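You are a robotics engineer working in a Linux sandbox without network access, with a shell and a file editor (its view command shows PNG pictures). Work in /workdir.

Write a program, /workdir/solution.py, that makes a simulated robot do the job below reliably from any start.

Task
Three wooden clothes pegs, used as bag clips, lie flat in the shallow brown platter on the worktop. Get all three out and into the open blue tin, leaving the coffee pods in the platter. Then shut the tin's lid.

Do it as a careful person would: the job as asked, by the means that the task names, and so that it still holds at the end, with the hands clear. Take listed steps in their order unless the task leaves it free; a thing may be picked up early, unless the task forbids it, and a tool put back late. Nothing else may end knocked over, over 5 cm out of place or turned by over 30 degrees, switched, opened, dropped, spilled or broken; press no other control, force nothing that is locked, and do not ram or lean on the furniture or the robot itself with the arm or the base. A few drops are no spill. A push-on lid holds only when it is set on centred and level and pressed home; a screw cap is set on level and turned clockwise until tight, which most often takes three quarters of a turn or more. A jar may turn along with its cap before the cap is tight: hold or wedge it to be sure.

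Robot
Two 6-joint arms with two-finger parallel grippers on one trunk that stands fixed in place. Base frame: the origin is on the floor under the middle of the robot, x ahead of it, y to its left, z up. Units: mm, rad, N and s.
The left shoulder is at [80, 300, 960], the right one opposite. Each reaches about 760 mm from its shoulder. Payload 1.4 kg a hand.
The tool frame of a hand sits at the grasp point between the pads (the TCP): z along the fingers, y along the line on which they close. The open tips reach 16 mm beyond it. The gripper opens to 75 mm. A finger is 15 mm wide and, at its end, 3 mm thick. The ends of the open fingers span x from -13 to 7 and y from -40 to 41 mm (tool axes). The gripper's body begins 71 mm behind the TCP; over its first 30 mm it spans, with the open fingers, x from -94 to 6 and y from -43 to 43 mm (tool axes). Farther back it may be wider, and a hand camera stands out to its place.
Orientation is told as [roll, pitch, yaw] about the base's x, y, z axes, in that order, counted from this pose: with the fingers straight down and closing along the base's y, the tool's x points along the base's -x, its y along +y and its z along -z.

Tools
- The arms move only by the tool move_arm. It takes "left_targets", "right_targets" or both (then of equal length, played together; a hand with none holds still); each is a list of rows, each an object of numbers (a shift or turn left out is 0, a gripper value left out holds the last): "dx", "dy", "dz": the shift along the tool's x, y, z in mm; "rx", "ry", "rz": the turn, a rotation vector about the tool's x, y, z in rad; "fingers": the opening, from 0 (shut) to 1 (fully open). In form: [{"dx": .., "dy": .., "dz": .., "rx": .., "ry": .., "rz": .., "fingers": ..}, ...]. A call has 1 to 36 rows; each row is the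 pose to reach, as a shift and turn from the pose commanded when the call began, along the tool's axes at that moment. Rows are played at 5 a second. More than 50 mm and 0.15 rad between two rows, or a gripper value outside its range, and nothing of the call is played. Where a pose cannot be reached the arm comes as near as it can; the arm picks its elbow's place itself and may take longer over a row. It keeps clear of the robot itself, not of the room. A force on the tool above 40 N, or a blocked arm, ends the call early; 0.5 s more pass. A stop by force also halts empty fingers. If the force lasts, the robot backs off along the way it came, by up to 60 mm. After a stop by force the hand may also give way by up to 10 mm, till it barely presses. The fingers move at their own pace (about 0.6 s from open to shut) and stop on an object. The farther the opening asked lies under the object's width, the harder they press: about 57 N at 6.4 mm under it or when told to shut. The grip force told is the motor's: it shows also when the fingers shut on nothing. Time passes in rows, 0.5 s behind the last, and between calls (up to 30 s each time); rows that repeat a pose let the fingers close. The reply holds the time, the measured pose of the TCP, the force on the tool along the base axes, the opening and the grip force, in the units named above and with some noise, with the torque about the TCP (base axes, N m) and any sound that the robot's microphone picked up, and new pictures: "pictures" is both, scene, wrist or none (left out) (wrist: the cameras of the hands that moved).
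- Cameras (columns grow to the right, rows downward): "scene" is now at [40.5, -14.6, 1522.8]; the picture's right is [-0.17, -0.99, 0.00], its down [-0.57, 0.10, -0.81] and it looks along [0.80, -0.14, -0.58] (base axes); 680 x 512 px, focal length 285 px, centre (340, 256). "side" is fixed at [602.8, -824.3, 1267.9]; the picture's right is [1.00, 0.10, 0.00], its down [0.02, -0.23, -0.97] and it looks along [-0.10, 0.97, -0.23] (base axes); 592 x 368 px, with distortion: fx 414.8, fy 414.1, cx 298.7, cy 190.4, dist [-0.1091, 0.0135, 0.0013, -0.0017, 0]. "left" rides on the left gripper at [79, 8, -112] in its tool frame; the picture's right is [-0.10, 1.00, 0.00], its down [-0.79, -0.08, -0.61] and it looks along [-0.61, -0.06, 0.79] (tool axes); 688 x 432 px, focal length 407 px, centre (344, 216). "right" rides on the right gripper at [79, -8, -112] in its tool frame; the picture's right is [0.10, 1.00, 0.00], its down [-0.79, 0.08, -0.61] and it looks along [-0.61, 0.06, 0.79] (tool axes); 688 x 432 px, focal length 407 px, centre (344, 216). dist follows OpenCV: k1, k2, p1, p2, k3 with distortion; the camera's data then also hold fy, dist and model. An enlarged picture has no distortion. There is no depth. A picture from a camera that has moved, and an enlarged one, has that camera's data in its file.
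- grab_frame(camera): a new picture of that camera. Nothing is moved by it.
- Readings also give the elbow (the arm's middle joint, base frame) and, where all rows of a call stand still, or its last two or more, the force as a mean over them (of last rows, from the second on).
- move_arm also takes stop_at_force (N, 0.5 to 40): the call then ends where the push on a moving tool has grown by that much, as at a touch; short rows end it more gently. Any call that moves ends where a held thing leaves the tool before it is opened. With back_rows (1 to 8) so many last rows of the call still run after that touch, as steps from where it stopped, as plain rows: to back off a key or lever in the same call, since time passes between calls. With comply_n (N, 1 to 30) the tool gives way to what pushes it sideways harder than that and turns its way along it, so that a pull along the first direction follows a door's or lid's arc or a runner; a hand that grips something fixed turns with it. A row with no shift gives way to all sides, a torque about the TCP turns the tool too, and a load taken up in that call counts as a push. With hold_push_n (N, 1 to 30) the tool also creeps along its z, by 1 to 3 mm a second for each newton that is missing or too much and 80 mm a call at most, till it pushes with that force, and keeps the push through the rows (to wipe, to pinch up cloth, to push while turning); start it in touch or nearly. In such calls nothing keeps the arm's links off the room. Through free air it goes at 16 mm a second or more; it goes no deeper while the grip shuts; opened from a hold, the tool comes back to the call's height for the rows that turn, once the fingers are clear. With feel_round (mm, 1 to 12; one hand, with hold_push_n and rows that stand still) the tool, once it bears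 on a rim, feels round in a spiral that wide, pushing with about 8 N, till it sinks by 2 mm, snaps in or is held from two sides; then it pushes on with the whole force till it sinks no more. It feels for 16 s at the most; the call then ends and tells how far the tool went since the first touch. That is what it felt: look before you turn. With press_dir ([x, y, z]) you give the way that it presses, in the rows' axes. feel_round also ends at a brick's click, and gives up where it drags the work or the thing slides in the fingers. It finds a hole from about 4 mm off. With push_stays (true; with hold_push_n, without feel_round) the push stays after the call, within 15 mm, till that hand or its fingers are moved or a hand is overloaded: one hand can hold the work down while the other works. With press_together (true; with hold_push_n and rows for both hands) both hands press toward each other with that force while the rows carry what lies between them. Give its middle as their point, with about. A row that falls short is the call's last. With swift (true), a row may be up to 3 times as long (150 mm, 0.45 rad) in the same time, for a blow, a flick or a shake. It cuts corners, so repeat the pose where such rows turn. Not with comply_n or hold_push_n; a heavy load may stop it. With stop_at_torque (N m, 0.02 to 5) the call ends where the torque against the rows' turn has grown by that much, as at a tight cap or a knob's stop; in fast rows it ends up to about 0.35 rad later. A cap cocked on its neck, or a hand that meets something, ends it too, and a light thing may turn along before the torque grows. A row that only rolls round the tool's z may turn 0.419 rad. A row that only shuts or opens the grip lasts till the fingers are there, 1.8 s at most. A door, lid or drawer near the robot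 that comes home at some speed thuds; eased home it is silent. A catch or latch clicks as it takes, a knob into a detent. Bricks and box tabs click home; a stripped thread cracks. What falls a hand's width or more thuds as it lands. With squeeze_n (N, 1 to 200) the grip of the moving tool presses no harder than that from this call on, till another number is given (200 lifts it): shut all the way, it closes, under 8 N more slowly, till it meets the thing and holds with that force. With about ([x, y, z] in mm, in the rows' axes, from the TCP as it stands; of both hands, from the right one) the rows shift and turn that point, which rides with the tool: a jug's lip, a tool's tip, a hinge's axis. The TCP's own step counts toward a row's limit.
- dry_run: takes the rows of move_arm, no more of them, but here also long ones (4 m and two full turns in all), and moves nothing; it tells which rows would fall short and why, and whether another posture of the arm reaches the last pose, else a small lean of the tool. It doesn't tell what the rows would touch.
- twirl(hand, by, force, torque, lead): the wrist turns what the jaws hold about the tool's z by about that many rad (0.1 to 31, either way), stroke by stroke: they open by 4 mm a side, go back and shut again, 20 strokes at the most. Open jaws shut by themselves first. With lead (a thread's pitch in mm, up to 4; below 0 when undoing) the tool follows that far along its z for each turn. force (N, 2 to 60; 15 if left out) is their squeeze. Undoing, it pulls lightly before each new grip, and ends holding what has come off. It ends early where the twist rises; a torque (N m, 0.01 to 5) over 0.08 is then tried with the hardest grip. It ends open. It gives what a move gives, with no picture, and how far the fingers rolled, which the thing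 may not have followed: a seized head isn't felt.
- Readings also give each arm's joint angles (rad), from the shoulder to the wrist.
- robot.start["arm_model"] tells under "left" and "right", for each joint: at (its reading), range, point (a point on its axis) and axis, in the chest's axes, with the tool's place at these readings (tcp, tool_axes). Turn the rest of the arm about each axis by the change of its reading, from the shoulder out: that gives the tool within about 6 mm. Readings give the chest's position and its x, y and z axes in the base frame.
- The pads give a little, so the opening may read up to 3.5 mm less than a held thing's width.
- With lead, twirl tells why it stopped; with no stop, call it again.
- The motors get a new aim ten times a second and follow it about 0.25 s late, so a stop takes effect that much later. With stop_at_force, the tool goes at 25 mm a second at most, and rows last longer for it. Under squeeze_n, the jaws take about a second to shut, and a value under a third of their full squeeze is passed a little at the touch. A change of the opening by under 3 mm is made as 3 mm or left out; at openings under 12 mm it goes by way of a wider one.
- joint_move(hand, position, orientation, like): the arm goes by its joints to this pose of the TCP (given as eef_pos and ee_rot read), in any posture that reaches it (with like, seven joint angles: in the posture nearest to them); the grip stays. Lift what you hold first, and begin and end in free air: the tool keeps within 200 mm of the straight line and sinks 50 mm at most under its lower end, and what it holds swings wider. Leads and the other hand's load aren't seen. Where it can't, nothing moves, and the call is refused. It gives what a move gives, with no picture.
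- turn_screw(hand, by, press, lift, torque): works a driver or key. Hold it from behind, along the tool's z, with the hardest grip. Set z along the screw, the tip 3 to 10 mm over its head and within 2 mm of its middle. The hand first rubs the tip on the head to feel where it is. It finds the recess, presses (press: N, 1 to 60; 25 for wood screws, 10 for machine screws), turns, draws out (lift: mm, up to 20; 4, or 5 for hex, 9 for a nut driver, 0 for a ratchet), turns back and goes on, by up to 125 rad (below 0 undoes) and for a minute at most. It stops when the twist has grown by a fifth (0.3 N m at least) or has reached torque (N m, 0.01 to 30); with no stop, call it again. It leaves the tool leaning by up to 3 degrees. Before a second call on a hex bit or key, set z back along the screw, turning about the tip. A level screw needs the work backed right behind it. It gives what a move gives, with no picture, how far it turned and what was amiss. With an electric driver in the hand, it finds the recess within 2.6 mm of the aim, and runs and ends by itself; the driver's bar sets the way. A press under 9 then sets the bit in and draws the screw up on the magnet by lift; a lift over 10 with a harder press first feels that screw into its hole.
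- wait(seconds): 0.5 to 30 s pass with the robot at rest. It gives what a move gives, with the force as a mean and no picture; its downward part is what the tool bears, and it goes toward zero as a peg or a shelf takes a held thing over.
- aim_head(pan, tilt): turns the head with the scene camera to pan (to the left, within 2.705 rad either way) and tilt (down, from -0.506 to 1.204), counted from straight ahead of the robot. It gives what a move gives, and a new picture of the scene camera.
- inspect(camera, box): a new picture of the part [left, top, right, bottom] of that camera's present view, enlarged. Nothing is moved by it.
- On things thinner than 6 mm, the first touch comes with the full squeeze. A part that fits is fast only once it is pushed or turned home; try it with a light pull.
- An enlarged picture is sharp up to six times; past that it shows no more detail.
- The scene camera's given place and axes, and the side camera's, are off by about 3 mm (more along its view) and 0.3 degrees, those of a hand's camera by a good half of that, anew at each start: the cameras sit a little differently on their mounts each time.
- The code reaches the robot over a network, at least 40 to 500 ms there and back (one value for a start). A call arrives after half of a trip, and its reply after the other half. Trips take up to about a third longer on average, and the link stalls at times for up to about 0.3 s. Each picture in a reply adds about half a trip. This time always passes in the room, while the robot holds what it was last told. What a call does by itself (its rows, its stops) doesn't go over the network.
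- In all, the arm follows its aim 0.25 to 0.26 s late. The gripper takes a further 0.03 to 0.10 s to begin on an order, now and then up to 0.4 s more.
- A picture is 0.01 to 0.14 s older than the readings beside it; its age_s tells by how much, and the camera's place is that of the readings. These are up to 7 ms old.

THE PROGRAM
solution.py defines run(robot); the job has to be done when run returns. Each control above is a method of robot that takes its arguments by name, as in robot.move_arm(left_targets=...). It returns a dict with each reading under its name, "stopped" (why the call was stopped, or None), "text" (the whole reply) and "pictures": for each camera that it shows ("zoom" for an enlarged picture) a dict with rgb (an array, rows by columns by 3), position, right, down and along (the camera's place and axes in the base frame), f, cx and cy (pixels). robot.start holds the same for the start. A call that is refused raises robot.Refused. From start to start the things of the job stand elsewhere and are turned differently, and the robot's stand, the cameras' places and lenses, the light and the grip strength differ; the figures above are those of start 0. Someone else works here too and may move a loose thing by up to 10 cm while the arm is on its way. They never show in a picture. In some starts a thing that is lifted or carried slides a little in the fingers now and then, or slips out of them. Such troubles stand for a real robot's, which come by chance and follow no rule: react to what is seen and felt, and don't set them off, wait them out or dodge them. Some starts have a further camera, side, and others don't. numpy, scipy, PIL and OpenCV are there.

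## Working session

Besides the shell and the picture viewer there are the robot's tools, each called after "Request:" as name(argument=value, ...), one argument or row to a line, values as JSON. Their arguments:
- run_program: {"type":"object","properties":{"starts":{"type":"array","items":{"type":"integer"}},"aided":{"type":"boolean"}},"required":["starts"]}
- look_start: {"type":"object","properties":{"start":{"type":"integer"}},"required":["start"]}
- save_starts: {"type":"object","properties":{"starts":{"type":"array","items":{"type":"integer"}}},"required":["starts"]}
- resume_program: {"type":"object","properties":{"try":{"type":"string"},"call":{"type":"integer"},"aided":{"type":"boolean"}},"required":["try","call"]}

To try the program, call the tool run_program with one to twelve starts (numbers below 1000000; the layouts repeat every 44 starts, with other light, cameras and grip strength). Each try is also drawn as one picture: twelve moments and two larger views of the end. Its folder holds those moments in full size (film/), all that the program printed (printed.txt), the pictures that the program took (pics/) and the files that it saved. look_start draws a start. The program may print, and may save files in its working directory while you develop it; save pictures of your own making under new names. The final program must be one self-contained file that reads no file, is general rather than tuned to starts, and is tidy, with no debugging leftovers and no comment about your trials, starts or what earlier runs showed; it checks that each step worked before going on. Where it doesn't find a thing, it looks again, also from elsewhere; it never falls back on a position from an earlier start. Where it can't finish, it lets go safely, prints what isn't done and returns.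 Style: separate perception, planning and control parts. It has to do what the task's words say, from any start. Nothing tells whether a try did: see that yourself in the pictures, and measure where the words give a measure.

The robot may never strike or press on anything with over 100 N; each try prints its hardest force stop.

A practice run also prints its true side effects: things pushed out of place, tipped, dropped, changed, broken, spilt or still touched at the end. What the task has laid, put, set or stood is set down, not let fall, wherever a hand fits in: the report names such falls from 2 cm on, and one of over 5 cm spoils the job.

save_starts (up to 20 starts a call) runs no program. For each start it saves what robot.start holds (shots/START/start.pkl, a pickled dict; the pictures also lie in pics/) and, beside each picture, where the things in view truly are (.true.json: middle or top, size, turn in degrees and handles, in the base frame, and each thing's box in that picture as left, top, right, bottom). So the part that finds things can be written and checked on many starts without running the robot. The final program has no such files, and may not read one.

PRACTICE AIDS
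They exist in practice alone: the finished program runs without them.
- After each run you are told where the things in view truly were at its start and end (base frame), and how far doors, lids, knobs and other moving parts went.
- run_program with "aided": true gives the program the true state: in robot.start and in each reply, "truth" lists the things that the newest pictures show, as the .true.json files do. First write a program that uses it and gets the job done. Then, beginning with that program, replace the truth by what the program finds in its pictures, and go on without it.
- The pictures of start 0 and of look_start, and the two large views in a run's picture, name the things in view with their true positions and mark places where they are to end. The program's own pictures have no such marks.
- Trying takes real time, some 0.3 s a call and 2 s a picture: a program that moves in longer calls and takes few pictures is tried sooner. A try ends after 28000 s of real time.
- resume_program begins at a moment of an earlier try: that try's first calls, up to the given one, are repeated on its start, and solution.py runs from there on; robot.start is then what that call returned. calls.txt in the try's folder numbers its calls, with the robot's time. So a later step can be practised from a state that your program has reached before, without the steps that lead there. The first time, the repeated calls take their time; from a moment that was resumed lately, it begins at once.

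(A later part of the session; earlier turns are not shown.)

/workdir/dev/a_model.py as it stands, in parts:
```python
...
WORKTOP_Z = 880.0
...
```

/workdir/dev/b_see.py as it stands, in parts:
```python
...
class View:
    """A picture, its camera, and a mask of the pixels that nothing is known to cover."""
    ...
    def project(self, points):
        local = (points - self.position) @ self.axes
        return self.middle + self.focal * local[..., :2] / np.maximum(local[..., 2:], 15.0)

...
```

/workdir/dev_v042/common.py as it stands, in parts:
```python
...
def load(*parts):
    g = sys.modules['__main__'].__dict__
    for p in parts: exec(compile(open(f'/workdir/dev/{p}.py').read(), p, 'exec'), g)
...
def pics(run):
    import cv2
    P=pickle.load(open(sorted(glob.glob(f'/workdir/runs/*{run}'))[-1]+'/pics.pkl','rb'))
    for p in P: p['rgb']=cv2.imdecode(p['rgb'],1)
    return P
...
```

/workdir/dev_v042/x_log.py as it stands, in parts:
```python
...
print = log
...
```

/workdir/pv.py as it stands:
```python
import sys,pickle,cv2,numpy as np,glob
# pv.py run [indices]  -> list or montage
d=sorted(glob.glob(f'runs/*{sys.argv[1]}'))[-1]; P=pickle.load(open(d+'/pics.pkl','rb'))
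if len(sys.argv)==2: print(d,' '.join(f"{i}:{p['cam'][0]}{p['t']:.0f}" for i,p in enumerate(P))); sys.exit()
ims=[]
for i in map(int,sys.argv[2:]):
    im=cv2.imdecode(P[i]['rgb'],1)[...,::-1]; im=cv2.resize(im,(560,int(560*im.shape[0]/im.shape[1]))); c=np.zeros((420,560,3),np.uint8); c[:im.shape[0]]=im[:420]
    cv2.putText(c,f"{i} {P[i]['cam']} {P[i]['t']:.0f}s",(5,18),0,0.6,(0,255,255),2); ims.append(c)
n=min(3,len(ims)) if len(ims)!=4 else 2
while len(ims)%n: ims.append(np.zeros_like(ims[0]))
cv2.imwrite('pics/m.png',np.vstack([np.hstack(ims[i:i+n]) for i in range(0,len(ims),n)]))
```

```bash
cd /workdir && cat dev/c_plan.py
```

```text
# =============================================================================
# Planning
# =============================================================================

STANCE_PROBE = np.array([0.5, 0.5, 0.5, 0.004, 0.004, 0.004])
STANCE_SCALE = np.array([1.0, 1.0, 1.0, 120.0, 120.0, 70.0])    # mm of travel that a unit is worth
DROPS = (38.0, 70.0, 120.0)                 # height of a peg over the tin's floor at release, best first
JOINT_ROOM = 12.0
BODY_ROOM = 16.0
GRASP_OPENING = 34.0
RELEASE_OPENING = 19.0
WALL_OPENING = 34.0
VIEW_HEIGHT = 58.0
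EASY_GRASP = 60.0
IN_PLACE = 28.0
LID_STANDOFF = 26.0
LID_AJAR = 0.5                              # the lid's swing ends here; from there the fingertips sink straight down


@dataclass(frozen=True)
class Plan:
    stances: np.ndarray
    cost: float
    sound: bool                 # within reach and clear of everything
    choice: np.ndarray = None   # the parameters found, to start from when planning again
    held: Peg = None            # the peg as it will sit in the hand, tool frame
    drop: float = 0.0


def blend(stances, parts):
    """Cut each leg between stances into equal parts."""
    share = (np.arange(parts) / parts)[:, None]
    legs = stances[..., :-1, None, :] + np.diff(stances, axis=-2)[..., None, :] * share
    return np.concatenate([legs.reshape(stances.shape[:-2] + (-1, 6)), stances[..., -1:, :]], -2)


def spaced(arm, stances, step):
    """Stances along a path, after its first, that are about `step` mm or a like turn apart."""
    fine = blend(stances, 40)
    tcps, frames = arm.pose(fine)
    turns = Rotation.from_matrix(frames[1:] @ np.swapaxes(frames[:-1], 1, 2)).magnitude()
    lengths = np.maximum(np.linalg.norm(np.diff(tcps, axis=0), axis=1) / step, turns / min(0.12, step / 180.0))
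    along = np.append(0.0, np.cumsum(lengths + 1e-9))
    marks = np.linspace(0.0, along[-1], int(np.ceil(along[-1])) + 1)[1:]
    return np.column_stack([np.interp(marks, along, column) for column in fine.T])


def raised(stance, height):
    return stance + np.append(height * UP, np.zeros(3))


def flatten(*parts):
    return np.concatenate([np.reshape(part, (len(part), -1)) for part in parts], 1)


def body_room(arm, scene, tcp, axes, lid=None):
    """Room at the joints, and round the hand's body, camera and forearm."""
    joints, balls = arm.posture(tcp, axes)
    distance = np.minimum.reduce([
        scene.ground_distance(balls), scene.platter.wall_distance(balls), scene.appliance_distance(balls),
        scene.small_things_distance(balls), scene.tin.solid_distance(balls), scene.tin.lid_distance(balls, lid)])
    return joints, distance - arm.radii


def body_strain(joints, body):
    return flatten(3.0 * hinge(JOINT_ROOM - joints), hinge(BODY_ROOM - body))


def body_is_clear(joints, body):
    return joints.min() > 0.5 * JOINT_ROOM and body.min() > 0.4 * BODY_ROOM


def furniture_distance(scene, points):
    return np.minimum.reduce([scene.tin.solid_distance(points), scene.tin.lid_distance(points),
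                              scene.appliance_distance(points)])


def best_of(residuals, seeds, probe, tries):
    """Refine the most promising seeds and give the best result."""
    costs = np.concatenate([(residuals(batch) ** 2).sum(1) for batch in np.array_split(seeds, 1 + len(seeds) // 100)])
    return min((minimise(residuals, seeds[index], probe) for index in np.argsort(costs)[:tries]), key=lambda r: r[1])


def plan_grasp(arm, scene, peg, hold, seed=None):
    """From a viewing stance down to a grasp about `hold` mm from the peg's middle toward its head.

    Parameters: hold, azimuth, tilt, lean, and the viewing stance's set-back and tilt.
    """
    others = scene.without(peg)
    fingers, toes = finger_points(GRASP_OPENING), finger_points(GRASP_OPENING)[:4]
    ends = peg.centre + np.outer((-1.0, 1.0), peg.axes[:, 0] * Peg.HALF[0])

    def mismatch(x):
        return wrap(2.0 * (x[:, 1] - peg.yaw)) / 2.0

    def grips(x):
        low = np.column_stack([peg.centre + peg.axes[:, 0] * x[:, :1], x[:, 1:4]])
        toe = carried(toes, *tool_pose(low))
        low[:, 2] += (scene.platter.surface(toe) - toe[..., 2]).max(1)
        high = low.copy()
        high[:, :3] += UP * VIEW_HEIGHT - heading(x[:, 1]) * x[:, 4:5]
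        high[:, 4] = x[:, 5]
        return np.stack([high, low], 1)

    def rooms(x):
        tcp, axes = tool_pose(blend(grips(x), 3))
        points = carried(fingers, tcp, axes)
        return (*body_room(arm, scene, tcp, axes), furniture_distance(scene, points),
                others.small_things_distance(points), scene.platter.wall_distance(points))

    def residuals(x):
        joints, body, furniture, neighbours, wall = rooms(x)
        seen = arm.in_picture(*tool_pose(grips(x)[:, 0]), ends)
        return flatten(body_strain(joints, body), hinge(BODY_ROOM - furniture), hinge(6.0 - neighbours),
                       hinge(2.0 - wall), 0.5 * (x[:, 0] - hold), 3.0 * hinge(np.abs(x[:, 0]) - 21.0),
                       10.0 * mismatch(x), 60.0 * hinge(np.abs(mismatch(x)) - 0.3), 70.0 * x[:, 3],
                       8.0 * (x[:, 2] - 0.7), 0.03 * (x[:, 4] - 15.0), 10.0 * (x[:, 5] - x[:, 2]),
                       14.0 * hinge(np.abs(seen) - 0.8))

    seeds = np.array([(hold, peg.yaw + flip + skew, tilt, 0.0, 30.0, tilt) for flip in (0.0, np.pi)
                      for skew in (-0.4, 0.0, 0.4) for tilt in (-0.7, -0.3, 0.1, 0.4, 0.6, 0.8)])
    x, cost = best_of(residuals, seeds if seed is None else seed[None], (0.5, 0.004, 0.004, 0.004, 0.5, 0.004), 2)
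    joints, body, furniture, neighbours, wall = rooms(x[None])
    tcp, axes = tool_pose(grips(x[None])[0])
    skew = mismatch(x[None])[0]
    lying = turn(2, skew) @ peg.axes
    middle = peg.centre + (peg.axes[:, 0] - lying[:, 0]) * x[0]
    sound = (body_is_clear(joints, body) and furniture.min() > 6.0 and neighbours.min() > 0.0 and wall.min() > -4.0
             and abs(skew) < 0.55 and abs(x[3]) < 0.22 and abs(x[0]) < 25.0)
    return Plan(arm.stance(tcp, axes), cost, sound, x, Peg((middle - tcp[1]) @ axes[1], axes[1].T @ lying))


def plan_release(arm, scene, held, seed=None):
    """From above the tin down into it, so that the held peg ends as low as the hand allows."""
    tin = scene.tin
    fingers, outline = finger_points(RELEASE_OPENING), held.outline()

    def rooms(x):
        tcp, axes = arm.pose(blend(x.reshape(-1, 3, 6), 3))
        finger, peg = carried(fingers, tcp, axes), carried(outline, tcp, axes)
        round_peg = np.minimum(tin.well_distance(peg), tin.lid_distance(peg))
        round_peg[:, -1] = -tin.plan_distance(peg[:, -1]) - Tin.WALL
        return (*body_room(arm, scene, tcp, axes), np.minimum(tin.well_distance(finger), tin.lid_distance(finger)),
                round_peg, peg[..., 2] - Tin.FLOOR)

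    def residuals(x, allowed):
        keys = x.reshape(-1, 3, 6)
        joints, body, finger, peg, heights = rooms(x)
        drop = heights[:, -1].mean(1) - Peg.HALF[2]
        return flatten(body_strain(joints, body + 4.0), hinge(9.0 - finger), 0.8 * hinge(13.0 - peg),
                       2.0 * hinge(Tin.RIM - Tin.FLOOR + 16.0 - heights[:, 0].min(1)),
                       hinge(10.0 - heights[:, -1].min(1)), 9.0 * drop / allowed, hinge(drop - allowed),
                       0.2 * (keys[:, 1, 2] - keys[:, ::2, 2].mean(1)),
                       0.05 * np.diff(keys, axis=1) * STANCE_SCALE * (1, 1, 0.3, 1, 1, 1), 3.0 * keys[..., 4])

    out = heading(arm.bearing(tin.xy))[:2]
    for allowed in DROPS:
        seeds = np.array([np.concatenate([(*(tin.xy + out * shift), Tin.RIM + rise, pitch + 0.002 * rise, swing, roll)
                                          for rise in np.linspace(35.0, allowed - 100.0, 3)])
                          for roll in np.linspace(-1.9, 1.9, 9) for pitch in (0.3, 0.55, 0.8)
                          for swing in (-0.3, 0.0, 0.3) for shift in (-15.0, 15.0)])
        x, cost = best_of(lambda x: residuals(x, allowed), seeds if seed is None else seed[None],
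                          np.tile(STANCE_PROBE, 3), 3)
        joints, body, finger, peg, heights = rooms(x[None])
        drop = heights[0, -1].mean() - Peg.HALF[2]
        sound = body_is_clear(joints, body) and finger.min() > 4.5 and peg.min() > 7.0 and drop < allowed + 8.0
        if sound:
            break
    return Plan(x.reshape(3, 6), cost + 4.0 * (allowed - DROPS[0]), sound, x, held, drop)


def outer_points(opening, held=None):
    return finger_points(opening) if held is None else np.vstack([finger_points(opening), held.outline()])


def free_room(arm, scene, stances, points):
    """Room at the joints, round the hand's body, and round some points that the hand carries through free air."""
    tcp, axes = arm.pose(stances)
    outer = carried(points, tcp, axes)
    return (*body_room(arm, scene, tcp, axes),
            np.minimum.reduce([furniture_distance(scene, outer), scene.ground_distance(outer),
                               scene.platter.wall_distance(outer), scene.small_things_distance(outer)]))


def plan_view(arm, scene, targets, seeds, wishes, held=None):
    """A stance in free air from which the hand's camera has the targets in the clear part of its picture."""
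    points = outer_points(GRASP_OPENING, held)

    def residuals(x):
        joints, body, outer = free_room(arm, scene, x, points)
        seen = arm.in_picture(*arm.pose(x), targets)
        return flatten(body_strain(joints - 6.0, body - 12.0), hinge(30.0 - outer),
                       20.0 * hinge(np.abs(seen - (0.0, -0.56)) - (0.65, 0.3)), *wishes(x))

    x, cost = best_of(residuals, seeds, STANCE_PROBE, 3)
    joints, body, outer = free_room(arm, scene, x[None], points)
    return Plan(x[None], cost, body_is_clear(joints, body) and outer.min() > 15.0)


def plan_sighting(arm, scene, targets, work, held=None):
    """A view of the targets from a stance that is much like the one in which the hand will work."""
    back = -arm.pose(work)[1][:, 2]
    seeds = np.array([work + np.append(back * length + UP * rise, (tilt, 0.0, 0.0))
                      for length in (30.0, 70.0, 110.0, 150.0) for rise in (-30.0, 0.0, 50.0)
                      for tilt in (-0.2, 0.0, 0.2)])
    return plan_view(arm, scene, targets, seeds, lambda x: [(x - work) * (0.025, 0.025, 0.025, 12.0, 12.0, 12.0)], held)


def plan_lookout(arm, scene, middle):
    """A view past the tin, steeply down on the ground round a place."""
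    patch = middle + 60.0 * heading(np.arange(6) * np.pi / 3)

    def wishes(x):
        eye = carried(arm.eye[None], *arm.pose(x))
        rays = patch[:, None] + (eye - patch)[:, :, None] * np.linspace(0.1, 0.9, 9)[:, None]
        span = np.linalg.norm(eye[:, 0] - middle, axis=1)
        return [0.3 * hinge(18.0 - np.minimum(scene.tin.solid_distance(rays), scene.tin.lid_distance(rays))),
                0.02 * (span - 300.0), 12.0 * (1.0 - (eye[:, 0, 2] - middle[2]) / span), 2.0 * x[:, 4:]]

    out = heading(arm.bearing(middle))
    seeds = np.array([(*(middle - out * back + UP * rise), pitch, swing, roll) for back in (30.0, 110.0, 190.0)
                      for rise in (130.0, 220.0) for pitch in (0.3, 0.7) for swing in (-0.4, 0.0, 0.4)
                      for roll in np.linspace(-1.6, 1.6, 5)])
    return plan_view(arm, scene, patch, seeds, wishes)


def plan_transit(arm, scene, begin, end, opening, held=None):
    """A path through free air by way of two stances; a held peg stays over the worktop."""
    points = outer_points(opening, held)

    def stances(x):
        ends = np.broadcast_to(np.array([begin, end]), (len(x), 2, 6))
        return np.concatenate([ends[:, :1], x.reshape(-1, 2, 6), ends[:, 1:]], 1)

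    def residuals(x):
        keys = stances(x)
        path = blend(keys, 6)[:, 1:-1]
        joints, body, outer = free_room(arm, scene, path, points)
        overhang = hinge(50.0 - scene.worktop.depth(path)) * (held is not None)
        return flatten(body_strain(joints, body - 10.0), hinge(24.0 - outer), 0.1 * overhang,
                       hinge(200.0 - np.linalg.norm(path[..., :2] - arm.base[:2], axis=-1)),
                       0.03 * np.diff(keys, axis=1) * STANCE_SCALE)

    straight = blend(np.array([begin, end]), 3)[1:3]
    random = np.random.default_rng(0)
    detours = (random.normal(size=(160, 1, 6)) * (70, 70, 0, 0.2, 0.2, 0.3)
               + random.normal(size=(160, 2, 6)) * (40, 40, 0, 0, 0, 0))
    detours[..., 2:4] += random.uniform(size=(160, 1, 1)) * (170.0, 0.5)
    seeds = np.concatenate([straight[None], straight + detours]).reshape(-1, 12)
    x, cost = best_of(residuals, seeds, np.tile(STANCE_PROBE, 2), 3)
    keys = stances(x[None])[0]
    sound = all(room.min() > min(least, room[[0, -1]].min() - 2.0)
                for room, least in zip(free_room(arm, scene, blend(keys, 20), points), (5.0, 8.0, 8.0)))
    return Plan(keys, cost, sound)


def legs_past_tin(arm, tin, stances, points):
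    """A path cut into legs, short ones where the hand closes in on the tin; with each, whether it ends near it."""
    fine = blend(stances, 16)
    tcp, axes = arm.pose(fine)
    outer = carried(np.vstack([points, arm.balls[:, :3]]), tcp, axes)
    gaps = np.minimum(tin.solid_distance(outer), tin.lid_distance(outer)).min(1)
    strides, near = np.linalg.norm(np.diff(tcp, axis=0), axis=1), gaps[1:] < 90.0
    cuts = 1 + np.flatnonzero(np.diff(np.cumsum(strides * near * (np.diff(gaps) < 0.5 * strides)) // 40.0))
    return [(leg, flags[-1]) for leg, flags in zip(np.split(fine[1:], cuts), np.split(near, cuts))]


def rest_stance(arm):
    """Drawn back beside the trunk, out of the head camera's view of the worktop."""
    return np.array([*(arm.base[:2] + (195.0, arm.side * 115.0)), WORKTOP_Z + 150.0, 0.35, 0.0, 0.0])


def press_spot(scene):
    """How far from its hinge the lid is pressed: near its front, but over the worktop, which the tin may overhang."""
    spots = np.arange(72.0, 44.0, -1.0)
    depths = scene.worktop.depth(scene.tin.pivot - spots[:, None] * heading(scene.tin.yaw))
    return spots[np.argmax(np.minimum(depths, 26.0))]


def plan_shutting(arm, scene, seed=None):
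    """Shut fingertips come up behind the lid, follow its arc till it is ajar, and sink onto the tin.

    Parameters: the wrist's angles at the arc's start, middle and end, and where the tips touch at the start.
    """
    tin, fingers, last_spot = scene.tin, finger_points(0.0), press_spot(scene)
    toes = fingers[:, 2] >= 8.0
    margins = np.minimum(0.2 * (8.0 - fingers[:, 2]), 8.0)
    shares = np.array([0.0, *np.linspace(0.0, 1.0, 7), 1.0, 1.0])
    angles = np.append(LID_AJAR + hinge(tin.lid - LID_AJAR) * (1.0 - shares[:-2]), (LID_AJAR / 2, 0.0))
    frames = tin.lid_axes(angles)
    weights = np.column_stack([np.interp(shares, (0.0, 0.5, 1.0), column) for column in np.eye(3)])
    standoff = np.append(LID_STANDOFF, np.zeros(9))

    def stances(x):
        spot = np.where(angles[:, None] < LID_AJAR, (last_spot, 0.0), x[:, None, 9:])
        local = np.concatenate([spot, np.full(spot.shape[:2] + (1,), Tin.LID_MIDDLE[2] + Tin.LID_HALF[2])], -1)
        tips = tin.pivot + (frames @ local[..., None])[..., 0]
        rows = np.concatenate([tips, weights @ x[:, :9].reshape(-1, 3, 3)], -1)
        beyond = ((carried(fingers[toes], *arm.pose(rows)) - rows[..., None, :3]) * frames[:, None, :, 2]).sum(-1)
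        rows[..., :3] += (standoff - beyond.min(-1))[..., None] * frames[:, :, 2]
        return rows

    def rooms(x):
        tcp, axes = arm.pose(stances(x))
        points = carried(fingers, tcp, axes)
        local = (points - tin.pivot) @ frames
        # The fingers' flanks may bear on the lid's side edge.
        flank = np.clip(0.5 * (np.abs(local[..., 1]) - 24.0), 0.0, 10.0) * (local[..., 0] < 80.0)
        lid = np.minimum(box_distance(local, Tin.LID_MIDDLE - 12.0 * UP, np.eye(3), Tin.LID_HALF + 12.0 * UP) + flank,
                         box_distance(local, Tin.TAB_MIDDLE, np.eye(3), Tin.TAB_HALF) - 6.0)
        return (*body_room(arm, scene, tcp, axes, angles), lid,
                np.minimum(tin.solid_distance(points), scene.appliance_distance(points)))

    def residuals(x):
        joints, body, lid, others = rooms(x)
        wrist = x[:, :9].reshape(-1, 3, 3)
        levers = arm.press_levers(*arm.pose(stances(x)[:, -1]))     # on long ones the soft wrist gives way
        return flatten(body_strain(joints, body), 0.6 * hinge(margins - lid), hinge(margins - others),
                       3.0 * np.diff(wrist, axis=1), wrist[:, 2] * (5.0, 3.0, 1.0),
                       0.25 * hinge(levers - 1.1 * last_spot),
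                       0.25 * (x[:, 9] - 66.0), 0.12 * x[:, 10], hinge(np.abs(x[:, 10]) - 28.0),
                       2.0 * hinge(np.abs(x[:, 9] - 62.0) - 12.0))      # tips on the lid's edge would drag the tin

    seeds = np.array([(*np.linspace((pitch, swing, roll), (*last, roll), 3).ravel(), 68.0, 20.0 * swing)
                      for pitch in (0.3, 0.6, 0.9, 1.2) for swing in np.linspace(-1.15, 1.15, 7)
                      for last in ((0.8 * pitch, swing), (0.8 * pitch, 0.4 * swing), (0.4, 0.3 * swing))
                      for roll in np.linspace(-1.8, 1.8, 7)])
    x, cost = best_of(residuals, seeds if seed is None else seed[None], [0.004] * 9 + [0.5] * 2, 8)
    joints, body, lid, others = rooms(x[None])
    sound = body_is_clear(joints, body) and lid.min() > -5.0 and others.min() > -2.0
    return Plan(stances(x[None])[0], cost, sound, x)


def shifted(scene, name, shift):
    """The scene after the tin, or the platter with all that lies in it, has slid along the worktop."""
    if name == "tin":
        return replace(scene, tin=Tin(scene.tin.xy + shift[:2], wrap(scene.tin.yaw + shift[2]), scene.tin.lid))
    pegs = [replace(peg, centre=peg.centre + shift * (scene.platter.radius_of(peg.centre) < Platter.RADIUS))
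            for peg in scene.pegs]
    pods = [Pod(pod.xy + shift[:2]) for pod in scene.pods]
    return replace(scene, platter=Platter(scene.platter.xy + shift[:2]), pegs=pegs, pods=pods)


def pinch_places(scene, name):
    """Edges by which the tin or platter can be held: the middles, the walls' normals, and the ways into the walls."""
    if name == "platter":
        out, sin, cos = heading(np.arange(24) * np.pi / 12), np.sin(Platter.SLOPE), np.cos(Platter.SLOPE)
        rim = np.append(scene.platter.xy, Platter.RIM) + out * Platter.RADIUS
        return rim, UP * cos - out * sin, -out * cos - UP * sin
    tin, lid = scene.tin, scene.tin.lid_axes()
    places = [(np.append(tin.xy, Tin.RIM) + normal * (Tin.HALF[side % 2] - 1.0), normal, -UP)
              for side in (1, 2, 3) for normal in [heading(tin.yaw + side * np.pi / 2)]]
    places += [(tin.pivot + lid @ (Tin.LID_MIDDLE + (0.0, side * Tin.LID_HALF[1], 0.0)), lid[:, 2], -side * lid[:, 1])
               for side in (-1.0, 1.0)]
    return tuple(map(np.array, zip(*places)))


def plan_slide(arm, scene, name, shift):
    """Pinch an edge of the tin or platter and slide it: approach, hold, half way, arrival, retreat.

    Parameters: which edge, which finger is outside, where along the edge, and the fingers' slant along it.
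    """
    fingers = finger_points(WALL_OPENING)
    backs = np.array([-34.0, 20.0, 20.0, 20.0, -24.0])
    scenes = [shifted(scene, name, shift * share) for share in (0.0, 0.0, 0.5, 1.0, 1.0)]
    places = [np.stack(part, 1) for part in zip(*(pinch_places(now, name) for now in scenes))]
    crosswise = np.cross(shift, UP)[:2] / extent(shift)

    def poses(x):
        edge, normal, into = (part[np.round(x[:, 0]).astype(int)] for part in places)
        outside, aside, slant = x.T[1:, :, None, None]
        sideways = np.cross(normal, into)
        along, across = into * np.cos(slant) + sideways * np.sin(slant), normal * np.sign(outside)
        way = (along + into) / ((along + into) * into).sum(-1, keepdims=True)
        axes = np.stack([np.cross(across, along), across, along], -1)
        return edge + sideways * aside + way * backs[:, None] - axes @ TIP, axes

    def rooms(x):
        tcp, axes = poses(x)
        found = []
        for index, now in enumerate(scenes):
            points = carried(fingers, tcp[:, index], axes[:, index])
            walls = now.tin.solid_distance(points)
            if name == "tin":
                walls = np.maximum(walls, now.tin.well_distance(points))
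            found.append((*body_room(arm, now, tcp[:, index], axes[:, index]), np.minimum.reduce([
                walls, now.tin.lid_distance(points), now.platter.wall_distance(points), now.appliance_distance(points),
                now.small_things_distance(points), now.ground_distance(points) + 8.0])))
        return [np.stack(part, 1) for part in zip(*found)]

    def residuals(x):
        joints, body, finger = rooms(x)
        lever = places[0][np.round(x[:, 0]).astype(int), 0, :2] - getattr(scene, name).xy
        return flatten(body_strain(joints, body), hinge(11.0 - finger), 0.06 * lever @ crosswise,
                       0.2 * x[:, 2], hinge(np.abs(x[:, 2]) - 20.0), 5.0 * x[:, 3], 40.0 * hinge(np.abs(x[:, 3]) - 0.9))

    seeds = np.array([(edge, outside, 0.0, slant) for edge in range(len(places[0])) for outside in (-1, 1)
                      for slant in np.linspace(-0.9, 0.9, 7)])
    x, cost = best_of(residuals, seeds, (0.004, 0.004, 0.5, 0.004), 3)
    joints, body, finger = rooms(x[None])
    tcp, axes = poses(x[None])
    DBG['slide'] = (x, [r.min() for r in rooms(x[None])])
    return Plan(arm.stance(tcp[0], axes[0]), cost, body_is_clear(joints, body) and finger.min() > 3.0, x)


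def best_arm(arms, planner, *details):
    """The arm for which a planner finds the best plan, and that plan."""
    options = [(arm, planner(arm, *details)) for arm in arms]
    return min(options, key=lambda option: (not option[1].sound, option[1].cost))


@dataclass(frozen=True)
class Transfer:
    arm: ArmModel
    peg: Peg
    grasp: Plan
    release: Plan

    def resembles(self, other):
        return (self.arm is other.arm and np.linalg.norm(self.peg.centre - other.peg.centre) < 15.0
                and abs(self.grasp.choice[0] - other.grasp.choice[0]) < 10.0)


def choose_transfer(arms, scene, failures=()):
    """The easiest way to bring one of the pegs into the tin, or None; ways that have failed count as harder."""
    options = [Transfer(arm, peg, plan_grasp(arm, scene, peg, hold), None)
               for peg in scene.pegs for arm in arms for hold in (-19.0, 0.0, 19.0)
               if np.linalg.norm(peg.centre - arm.base) < 740.0 and np.linalg.norm(scene.tin.xy - arm.base[:2]) < 700.0]

    def cost(option):
        return (option.grasp.cost + (option.release.cost if option.release else 0.0)
                + 150.0 * sum(option.resembles(failure) for failure in failures))

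    best = None
    for option in sorted((option for option in options if option.grasp.sound), key=cost):
        if best is not None and cost(option) + 20.0 > cost(best):
            break
        option = replace(option, release=plan_release(option.arm, scene, option.grasp.held))
        if option.release.sound and (best is None or cost(option) < cost(best)):
            best = option
    return best


def slide_is_free(scene, name, shift):
    """Whether a slide keeps the tin and the platter apart, and off any peg that lies outside."""
    strays = [peg.outline() for peg in scene.pegs if scene.platter.radius_of(peg.centre) > Platter.RADIUS]
    least = min(12.0, scene.tin.plan_distance(scene.platter.outline()).min() - 1.0)

    def spares(now, stray):
        return now.tin.plan_distance(stray).min() > 5.0 if name == "tin" else now.platter.radius_of(stray).min() > 120.0

    return all(now.tin.plan_distance(now.platter.outline()).min() > least
               and all(spares(now, stray) for stray in strays)
               for now in (shifted(scene, name, shift * share) for share in (0.25, 0.5, 0.75, 1.0)))


def stands_safely(scene):
    """Whether the tin and the platter are well on the worktop's free strip."""
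    top = scene.worktop
    return (top.depth(scene.platter.xy) > 130.0 and top.depth(scene.tin.xy) > 25.0
            and abs((scene.tin.xy - scene.platter.xy) @ top.along) < Worktop.FREE_SPAN)


def way_home(arms, scene, name, home):
    """The possible slide that brings the tin or platter nearest to its place; None if none is needed or helps."""
    astray = shift_between(getattr(scene, name).place, home)
    if extent(astray) < IN_PLACE:
        return None
    misses = np.concatenate([grid((-30.0, -30.0), (31.0, 31.0), 10.0, twist).reshape(-1, 3)
                             for twist in np.unique(astray[2] * np.array([0.0, -0.5, -1.0]))])
    shifts = (astray + miss for miss in sorted(misses, key=extent) if extent(miss) < extent(astray) - 15.0)
    return next((shift for shift in shifts
                 if slide_is_free(scene, name, shift) and best_arm(arms, plan_slide, scene, name, shift)[1].sound), None)


def make_room(arms, scene):
    """The least slides, of the tin and then of the platter, that bring the pegs within easy reach."""
    top = scene.worktop
    forward = -top.inward * hinge(top.depth(scene.tin.xy) - 60.0)
    tin_shifts = [np.zeros(3)] + [np.append(top.along * aside + forward, twist)
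                                  for aside in np.arange(-7, 8) * 42.0 for twist in (0.0, -0.7, 0.7)]
    pulls = [np.append(-top.inward * length, 0.0) for length in (0.0, 50.0, 95.0, 115.0, 135.0)]
    options = [[(name, shift) for name, shift in (("tin", tin_shift), ("platter", pull)) if extent(shift) > 20.0]
               for tin_shift in tin_shifts for pull in pulls]

    def effort(slides):
        return sum(60.0 + np.linalg.norm(shift[:2]) + 200.0 * abs(shift[2]) for _, shift in slides)

    fallback = []
    for slides in sorted(filter(None, options), key=effort):
        *befores, after = accumulate(slides, lambda now, slide: shifted(now, *slide), initial=scene)
        if not (all(slide_is_free(now, *slide) for now, slide in zip(befores, slides))
                and all(map(stands_safely, [*befores[1:], after]))
                and all(best_arm(arms, plan_slide, now, *slide)[1].sound for now, slide in zip(befores, slides))):
            continue
        singly = (replace(after, pegs=[peg]) for peg in after.pegs[::-1])
        transfers = list(takewhile(bool, (choose_transfer(arms, one) for one in singly)))
        if len(transfers) == len(scene.pegs):
            log('   option', slides, [(t.arm.hand[0], round(t.grasp.cost), round(t.release.drop)) for t in transfers])
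            if max(transfer.grasp.cost for transfer in transfers) < EASY_GRASP:
                return slides
            fallback = fallback or slides
    return fallback
```

```bash
cd /workdir && python3 pv.py 058_start184 | tail -c 300; cat > t_ph.py <<'E'
import sys; sys.path.insert(0,'dev')
from common import *
import cv2
load('a_model','b_see','c_plan')
P=pics('058_start184'); p=P[-1]; im=p['rgb'].copy(); v=View(p,np.ones(3))
c=v.project(np.array([775.,-268.,WORKTOP_Z+8])); print(c, im.shape)
cv2.circle(im,tuple(int(x) for x in c),45,(0,255,0),1)
cv2.imwrite('pics/m.png',cv2.resize(im,None,fx=1.5,fy=1.5)[...,::-1])
E
python3 t_ph.py
```

```text
 84:r372 85:z399 86:z401 87:z402 88:z403 89:z404 90:z406 91:z407 92:z408 93:z409 94:z410 95:r410 96:z414 97:z415 98:z417 99:z418 100:z430 101:s450 102:z450 103:z450 104:z450 105:l463 106:s507 107:z507 108:z507 109:z507 110:z519 111:z520 112:r520 113:z523 114:z524 115:s572 116:z572 117:z572 118:z572
[621.11 201.06] (512, 680, 3)
```

View /workdir/pics/m.png

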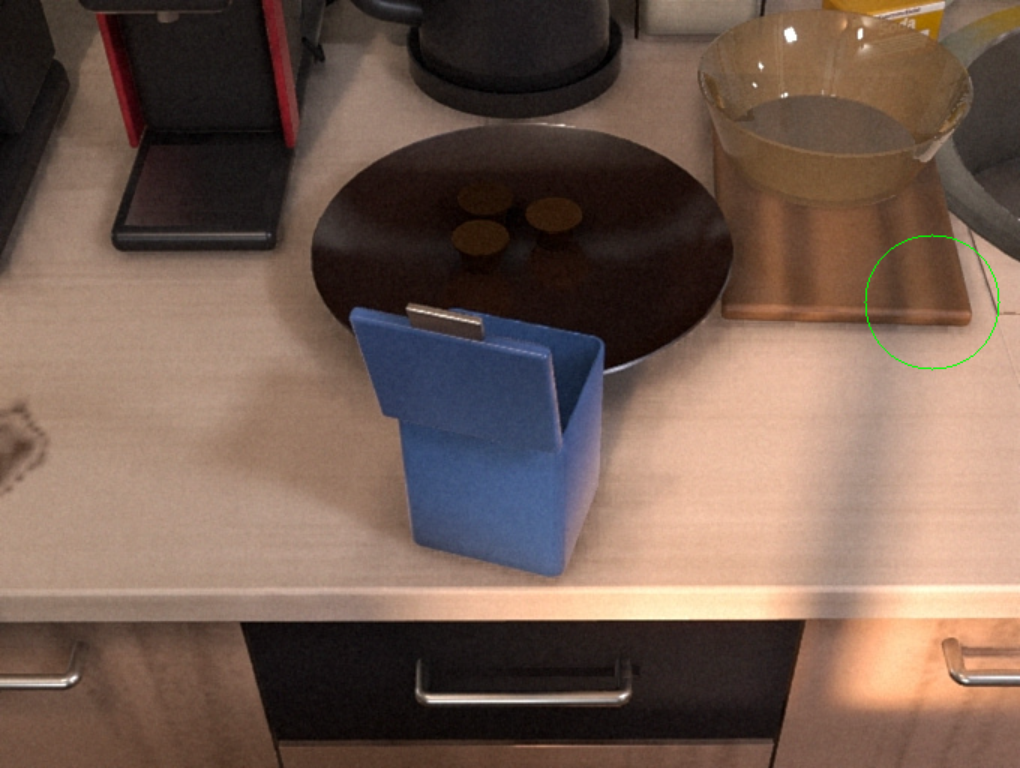

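```bash
cd /workdir && grep -H "found False" runs/*/log.txt | cut -c1-120 | head -40; echo; sed -n '/^2[2-9][0-9] /p;/^3[0-2][0-9] /p' runs/058_start233/log.txt | cut -c1-180; tail -22 runs/058_start233/log.txt | cut -c1-180
```

```text
runs/020_start91/log.txt:137    found False [0.46]
runs/020_start91/log.txt:244    found False [0.47]
runs/020_start91/log.txt:675    found False [0.48]
runs/020_start91/log.txt:711    found False [0.47]
runs/029_start122/log.txt:421    found False [0.49]
runs/029_start122/log.txt:1051    found False [0.53]
runs/029_start122/log.txt:1145    found False [0.56]
runs/029_start122/log.txt:1203    found False [0.62]
runs/058_start184/log.txt:572    found False [0.38]

221    tracked 6 [1 2 5] [1 1 4] [ 1.  1. -5.]
221   deep [-0.6 -0.1  1.2] 11.5
222   opened 18.5
228    tracked 4 [1 2 6] [1 1 4] [ 1. -1. 10.]
230    tracked 3 [1 2 4] [1 2 2] [-0.  1. 14.]
238    found True [0.85]
238 scene [628.6  84.7] -44 105 [ 760.1 -129.4] [[735.0, -197.0]] 3 stowed 2
238 peg right [ 735.4 -197.3  891. ] -20 7 392 105
248   sight platter [-3. -2. -2.] [2.4 0.3 0.5] 0.49 [2839, 2837, 2840]
248   confirm 0.68 [-1.1 -0.2  0. ] 0.58
248   refit [-1.1 -0.2  0. ] 0 True 7 [-19.9   0.2   0.8  -0.   29.    0.8]
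258    tracked 5 [2 1 6] [1 1 4] [ 3. -0. -4.]
265   touch [-1.2 -0.1 -4.2]
267   grip 11.5
270    STOP 190 stopped in row 1 (right hand): the held thing left the tool; the commanded pose is now the measured one
271 Setback: the fingers did not get the peg
278    found True [1.37, 0.43]
278 scene [628.6  84.7] -44 105 [ 760.2 -129.4] [[719.0, -186.0], [719.0, -186.0]] 3 stowed 1
278 peg right [ 718.7 -185.7  891. ] 19 5 396 107
289   sight platter [-4.  0. -2.] [ 2.3  0.5 -0.4] 0.52 [2961, 2964, 2949]
289   confirm 0.43 [4.7 0.3 0. ] 0.45
289   refit [4.7 0.3 0. ] -1 True 5 [19.2  0.1  0.8 -0.  30.2  0.8]
301    tracked 5 [2 1 3] [1 1 3] [ 1.  4. -7.]
305   touch [ 0.  -0.2 -0.6]
308   grip 9.4
312    tracked 5 [ 4  2 13] [ 3  1 13] [-0. -0. 10.]
312   viewpoint True 14 [-43.  -90.3  71.1  -0.   -0.    0. ]
319   sight tin [-9. -7.  3.] [ 0.4  0.4 -0.2] 0.86 [19391, 19379, 19390]
319   release True 396 drop 107
397    tracked 8 [3 1 2] [2 1 2] [ 4.  1. -0.]
399   at edge [-0.7 -0.5 -2.2]
406   pinch 6.3 [-0.  -0.1 -1.1]
415    tracked 10 [10  1  2] [2 1 2] [11. -4.  1.]
415   slid [ 1.  -0.3 -1.3]
426    tracked 5 [ 2  2 16] [1 2 5] [1. 3. 9.]
433    worktop 0.16 [ -24.  -181.5]
433 lookout right [744.4  89.3 885. ] True 39 [ 663.9  -68.2 1059.     0.9    0.3   -1.8]
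448   sight platter [-3. -3. -2.] [ 1.6  0.3 -0.1] 0.34 [1374, 1374, 1373]
448    worktop 0.14 [-147.  135.]
462 scene [628.2  84.6] -44 105 [ 860.7 -127.6] [] 3 stowed 2
462 shut left True 389
467   viewpoint True 0 [-11.5  -4.3  22.3  -0.   -0.   -0. ]
473   sight tin [ -1.  11. -12.] [ 2.2  2.9 -2.3] 0.91 [68566, 68558, 68552]
502   touch True [ 2.6 -1.2  4. ]
526   pressed True [ 0.5  3.  11.2] wrist [0.89, 0.57, -0.21] [131.  75.   7.] 17 [[119.   1.  -1.  14.   2.  -1. -12.  19.   2.]]
529    tracked 3 [2 1 5] [1 1 2] [ 2. -1. -5.]
536    worktop 0.16 [ -25.5 -180. ]
536 lookout right [741.9 102.3 885. ] True 94 [ 659.1  -49.1 1001.7    0.8    0.2   -1.9]
549   sight platter [-3. -3. -2.] [1.7 0.4 0.4] 0.3 [1260, 1260, 1260]
559 scene [634.1  85.5] -41 0 [ 860.6 -127.5] [] 3 stowed 2
559 Not done: 1 peg(s) could not be found
```

```bash
cd /workdir && cat dev/a_model.py | sed -n 1,260p
```

```text
"""Put the three clothes pegs from the platter into the blue tin and shut its lid.

Parts: geometry (shapes and kinematics), perception (pictures to poses),
planning (poses to paths) and control (paths to motion, and the job itself).
Lengths are in mm and angles in rad, in the robot's base frame.
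"""
from collections import Counter
from dataclasses import dataclass, field, replace
from itertools import accumulate, takewhile

import cv2
import numpy as np
from scipy import ndimage, optimize
from scipy.spatial.transform import Rotation

# =============================================================================
# Geometry
# =============================================================================

UP = np.array([0.0, 0.0, 1.0])
TOOL_DOWN = np.diag([-1.0, 1.0, -1.0])   # tool axes when the fingers point straight down
TIP = np.array([-1.0, 0.0, 16.0])        # middle of the fingertips, tool frame
FULL_OPENING = 75.0
WORKTOP_Z = 880.0
PEG_COUNT = 3


def wrap(angle):
    return (angle + np.pi) % (2 * np.pi) - np.pi


def heading(angle):
    """Level unit vector(s) at an angle from the x axis."""
    return np.stack([np.cos(angle), np.sin(angle), np.zeros_like(angle)], -1)


def turn(axis, angle):
    """Rotation matrices about the x (0), y (1) or z (2) axis."""
    angle = np.asarray(angle, float)
    i, j = (axis + 1) % 3, (axis + 2) % 3
    matrix = np.zeros(angle.shape + (3, 3))
    matrix[..., axis, axis] = 1.0
    matrix[..., i, i] = matrix[..., j, j] = np.cos(angle)
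    matrix[..., j, i] = np.sin(angle)
    matrix[..., i, j] = -np.sin(angle)
    return matrix


def hinge(value):
    return np.maximum(value, 0.0)


def corner_distance(*gaps):
    """Signed distance to a convex corner, from the signed distances to its faces."""
    return np.sqrt(sum(hinge(gap) ** 2 for gap in gaps)) + np.minimum(np.maximum.reduce(gaps), 0.0)


def box_distance(points, centre, axes, half):
    gaps = np.abs((points - centre) @ axes) - half
    return corner_distance(gaps[..., 0], gaps[..., 1], gaps[..., 2])


def rounded_box(half, rounding, low, high):
    """Points round the top and the foot of an upright box or cylinder."""
    angles = (np.arange(24) + 0.5) * np.pi / 12
    ring = np.sign(heading(angles)) * np.append(np.subtract(half, rounding), 0.0) + rounding * heading(angles)
    return np.vstack([ring + UP * low, ring + UP * high])


def minimise(residuals, start, probe, rounds=25):
    """Levenberg-Marquardt; residuals maps a batch of parameter rows to rows of residuals."""
    x = np.array(start, float)
    probe = np.broadcast_to(np.asarray(probe, float), x.shape)
    eye = np.eye(len(x))
    damping, cost = 1e-4, np.inf
    for _ in range(rounds):
        rows = residuals(np.vstack([x, x + eye * probe]))
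        slopes = rows[1:] - rows[0]
        cost = rows[0] @ rows[0]
        dampings = damping * np.array([0.1, 1.0, 10.0, 100.0, 1e3, 1e4])
        steps = [np.linalg.solve(slopes @ slopes.T + d * eye, -slopes @ rows[0]) for d in dampings]
        trials = x + np.array(steps) * probe
        costs = (residuals(trials) ** 2).sum(1)
        best = np.argmin(costs)
        if costs[best] >= cost:
            break
        gain = cost - costs[best]
        x, cost, damping = trials[best], costs[best], max(dampings[best], 1e-8)
        if gain < 1e-3 * cost:
            break
    return x, cost


def shift_between(first, second):
    """The slide from one place on the worktop to another; places and slides are (x, y, turn)."""
    return np.append(second[:2] - first[:2], wrap(second[2] - first[2]))


def extent(shift):
    """How large a slide is; a turn of 30 degrees counts as 45 mm."""
    return max(np.linalg.norm(shift[:2]), 86.0 * abs(shift[2]))


@dataclass(frozen=True)
class Peg:
    centre: np.ndarray
    axes: np.ndarray            # columns: toward the head, across, up

    HALF = np.array([36.0, 6.5, 5.0])
    JAW = np.array([(36.0, 0.5, 5.0), (36.0, 6.0, 5.0), (-36.0, 6.0, 5.0), (-36.0, 4.6, 5.0), (-4.0, 0.5, 5.0)])

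    @property
    def yaw(self):
        return np.arctan2(self.axes[1, 0], self.axes[0, 0])

    def distance(self, points):
        return box_distance(points, self.centre, self.axes, self.HALF)

    def outline(self):
        """Points along the four long edges."""
        grid = [(a, b, c) for a in np.linspace(-1, 1, 5) for b in (-1, 1) for c in (-1, 1)]
        return self.centre + (np.array(grid) * self.HALF) @ self.axes.T

    def faces(self):
        """Corners of the two wooden halves' top faces."""
        return [self.centre + (self.JAW * (1.0, side, 1.0)) @ self.axes.T for side in (-1.0, 1.0)]


@dataclass(frozen=True)
class Pod:
    xy: np.ndarray

    RADIUS = 20.0
    TOP = WORKTOP_Z + 29.0

    def outline(self):
        return np.append(self.xy, self.TOP) + self.RADIUS * heading(np.arange(24) * np.pi / 12)

    def distance(self, points):
        return corner_distance(np.linalg.norm(points[..., :2] - self.xy, axis=-1) - self.RADIUS,
                               points[..., 2] - self.TOP)


@dataclass(frozen=True)
class Platter:
    xy: np.ndarray

    RADIUS = 145.0
    FLAT_RADIUS = 97.0
    FLOOR = WORKTOP_Z + 6.0
    RIM = WORKTOP_Z + 38.0
    SLOPE = np.arctan2(RIM - FLOOR, RADIUS - FLAT_RADIUS)

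    @property
    def place(self):
        return np.append(self.xy, 0.0)

    def outline(self):
        """Points along the rim, inside its bright bevel."""
        return np.append(self.xy, self.RIM - 2.5) + (self.RADIUS - 2.0) * heading(np.arange(120) * np.pi / 60)

    def radius_of(self, points):
        return np.linalg.norm(points[..., :2] - self.xy, axis=-1)

    def surface(self, points):
        """Height of whatever a thing lies on there: the platter's inside or the worktop."""
        radius = self.radius_of(points)
        inside = self.FLOOR + hinge(radius - self.FLAT_RADIUS) * np.tan(self.SLOPE)
        return np.where(radius < self.RADIUS, inside, WORKTOP_Z)

    def wall_distance(self, points):
        """Distance to the sloping wall, a thin cone."""
        out, up = self.radius_of(points) - self.RADIUS, points[..., 2] - self.RIM
        along = out * np.cos(self.SLOPE) + up * np.sin(self.SLOPE)
        across = up * np.cos(self.SLOPE) - out * np.sin(self.SLOPE)
        return corner_distance(along, np.abs(across + 2.5) - 2.5)

    def lying_peg(self, xy, yaw):
        """A peg at rest there, with each end on whatever lies under it."""
        ends = np.append(xy, 0.0) + heading(yaw) * np.array([[-0.9], [0.9]]) * Peg.HALF[0]
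        low, high = self.surface(ends)
        slope = np.arctan2(high - low, 1.8 * Peg.HALF[0])
        return Peg(np.append(xy, (low + high) / 2 + Peg.HALF[2]), turn(2, yaw) @ turn(1, -slope))


@dataclass(frozen=True)
class Tin:
    xy: np.ndarray
    yaw: float                  # from the tin's middle toward its hinge
    lid: float                  # 0 is shut

    HALF = np.array([42.5, 47.5])
    ROUNDING = 7.0
    WALL = 2.0
    FLOOR = WORKTOP_Z + 3.0
    RIM = WORKTOP_Z + 115.0
    LID_OPEN = np.radians(105.0)
    LID_MIDDLE = np.array([46.5, 0.0, 4.0])     # lid frame: from the hinge, along it, outward
    LID_HALF = np.array([44.0, 48.5, 3.0])
    TAB_MIDDLE = np.array([97.0, 0.0, 4.0])
    TAB_HALF = np.array([8.0, 18.0, 2.0])
    BODY_POINTS = rounded_box(HALF, ROUNDING, WORKTOP_Z, RIM)
    LID_POINTS = LID_MIDDLE + rounded_box(LID_HALF[:2], 2.0, -LID_HALF[2], LID_HALF[2])
    TAB_POINTS = TAB_MIDDLE + rounded_box(TAB_HALF[:2], 1.0, -TAB_HALF[2], TAB_HALF[2])

    @property
    def place(self):
        return np.append(self.xy, self.yaw)

    @property
    def pivot(self):
        return np.append(self.xy, self.RIM + 1.0) + 45.0 * heading(self.yaw)

    def lid_axes(self, angle=None):
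        return turn(2, self.yaw + np.pi) @ turn(1, -(self.lid if angle is None else angle))

    def outlines(self):
        """Points round the body, the lid and the lid's metal tab."""
        pivot, axes = self.pivot, self.lid_axes()
        return [np.append(self.xy, 0.0) + self.BODY_POINTS @ turn(2, self.yaw).T,
                pivot + self.LID_POINTS @ axes.T, pivot + self.TAB_POINTS @ axes.T]

    def rim_corners(self):
        corners = np.array([(x, y, 0.0) for x in (-1, 1) for y in (-1, 1)]) * np.append(self.HALF, 0.0)
        return np.append(self.xy, self.RIM) + corners @ turn(2, self.yaw).T

    def plan_distance(self, points):
        """Signed level distance to the outside of the walls."""
        gaps = np.abs((points[..., :2] - self.xy) @ turn(2, self.yaw)[:2, :2]) - self.HALF + self.ROUNDING
        return corner_distance(gaps[..., 0], gaps[..., 1]) - self.ROUNDING

    def solid_distance(self, points):
        return corner_distance(self.plan_distance(points), points[..., 2] - self.RIM)

    def well_distance(self, points):
        """Room round points that have to stay inside the walls or above them."""
        return corner_distance(-self.plan_distance(points) - self.WALL, points[..., 2] - self.RIM)

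    def lid_distance(self, points, angle=None):
        local = (points - self.pivot) @ self.lid_axes(angle)
        return np.minimum(box_distance(local, self.LID_MIDDLE, np.eye(3), self.LID_HALF),
                          box_distance(local, self.TAB_MIDDLE, np.eye(3), self.TAB_HALF))


@dataclass(frozen=True)
class Worktop:
    inward: np.ndarray          # level unit vector from the front edge toward the wall
    edge: float                 # where the front edge lies along it

    FREE_STRIP = 265.0          # appliances stand behind a strip this deep
    FREE_SPAN = 290.0           # and farther than this to either side of the platter

    @property
    def along(self):
        return np.array([-self.inward[1], self.inward[0]])

    def depth(self, points):
        return points[..., :2] @ self.inward - self.edge
```

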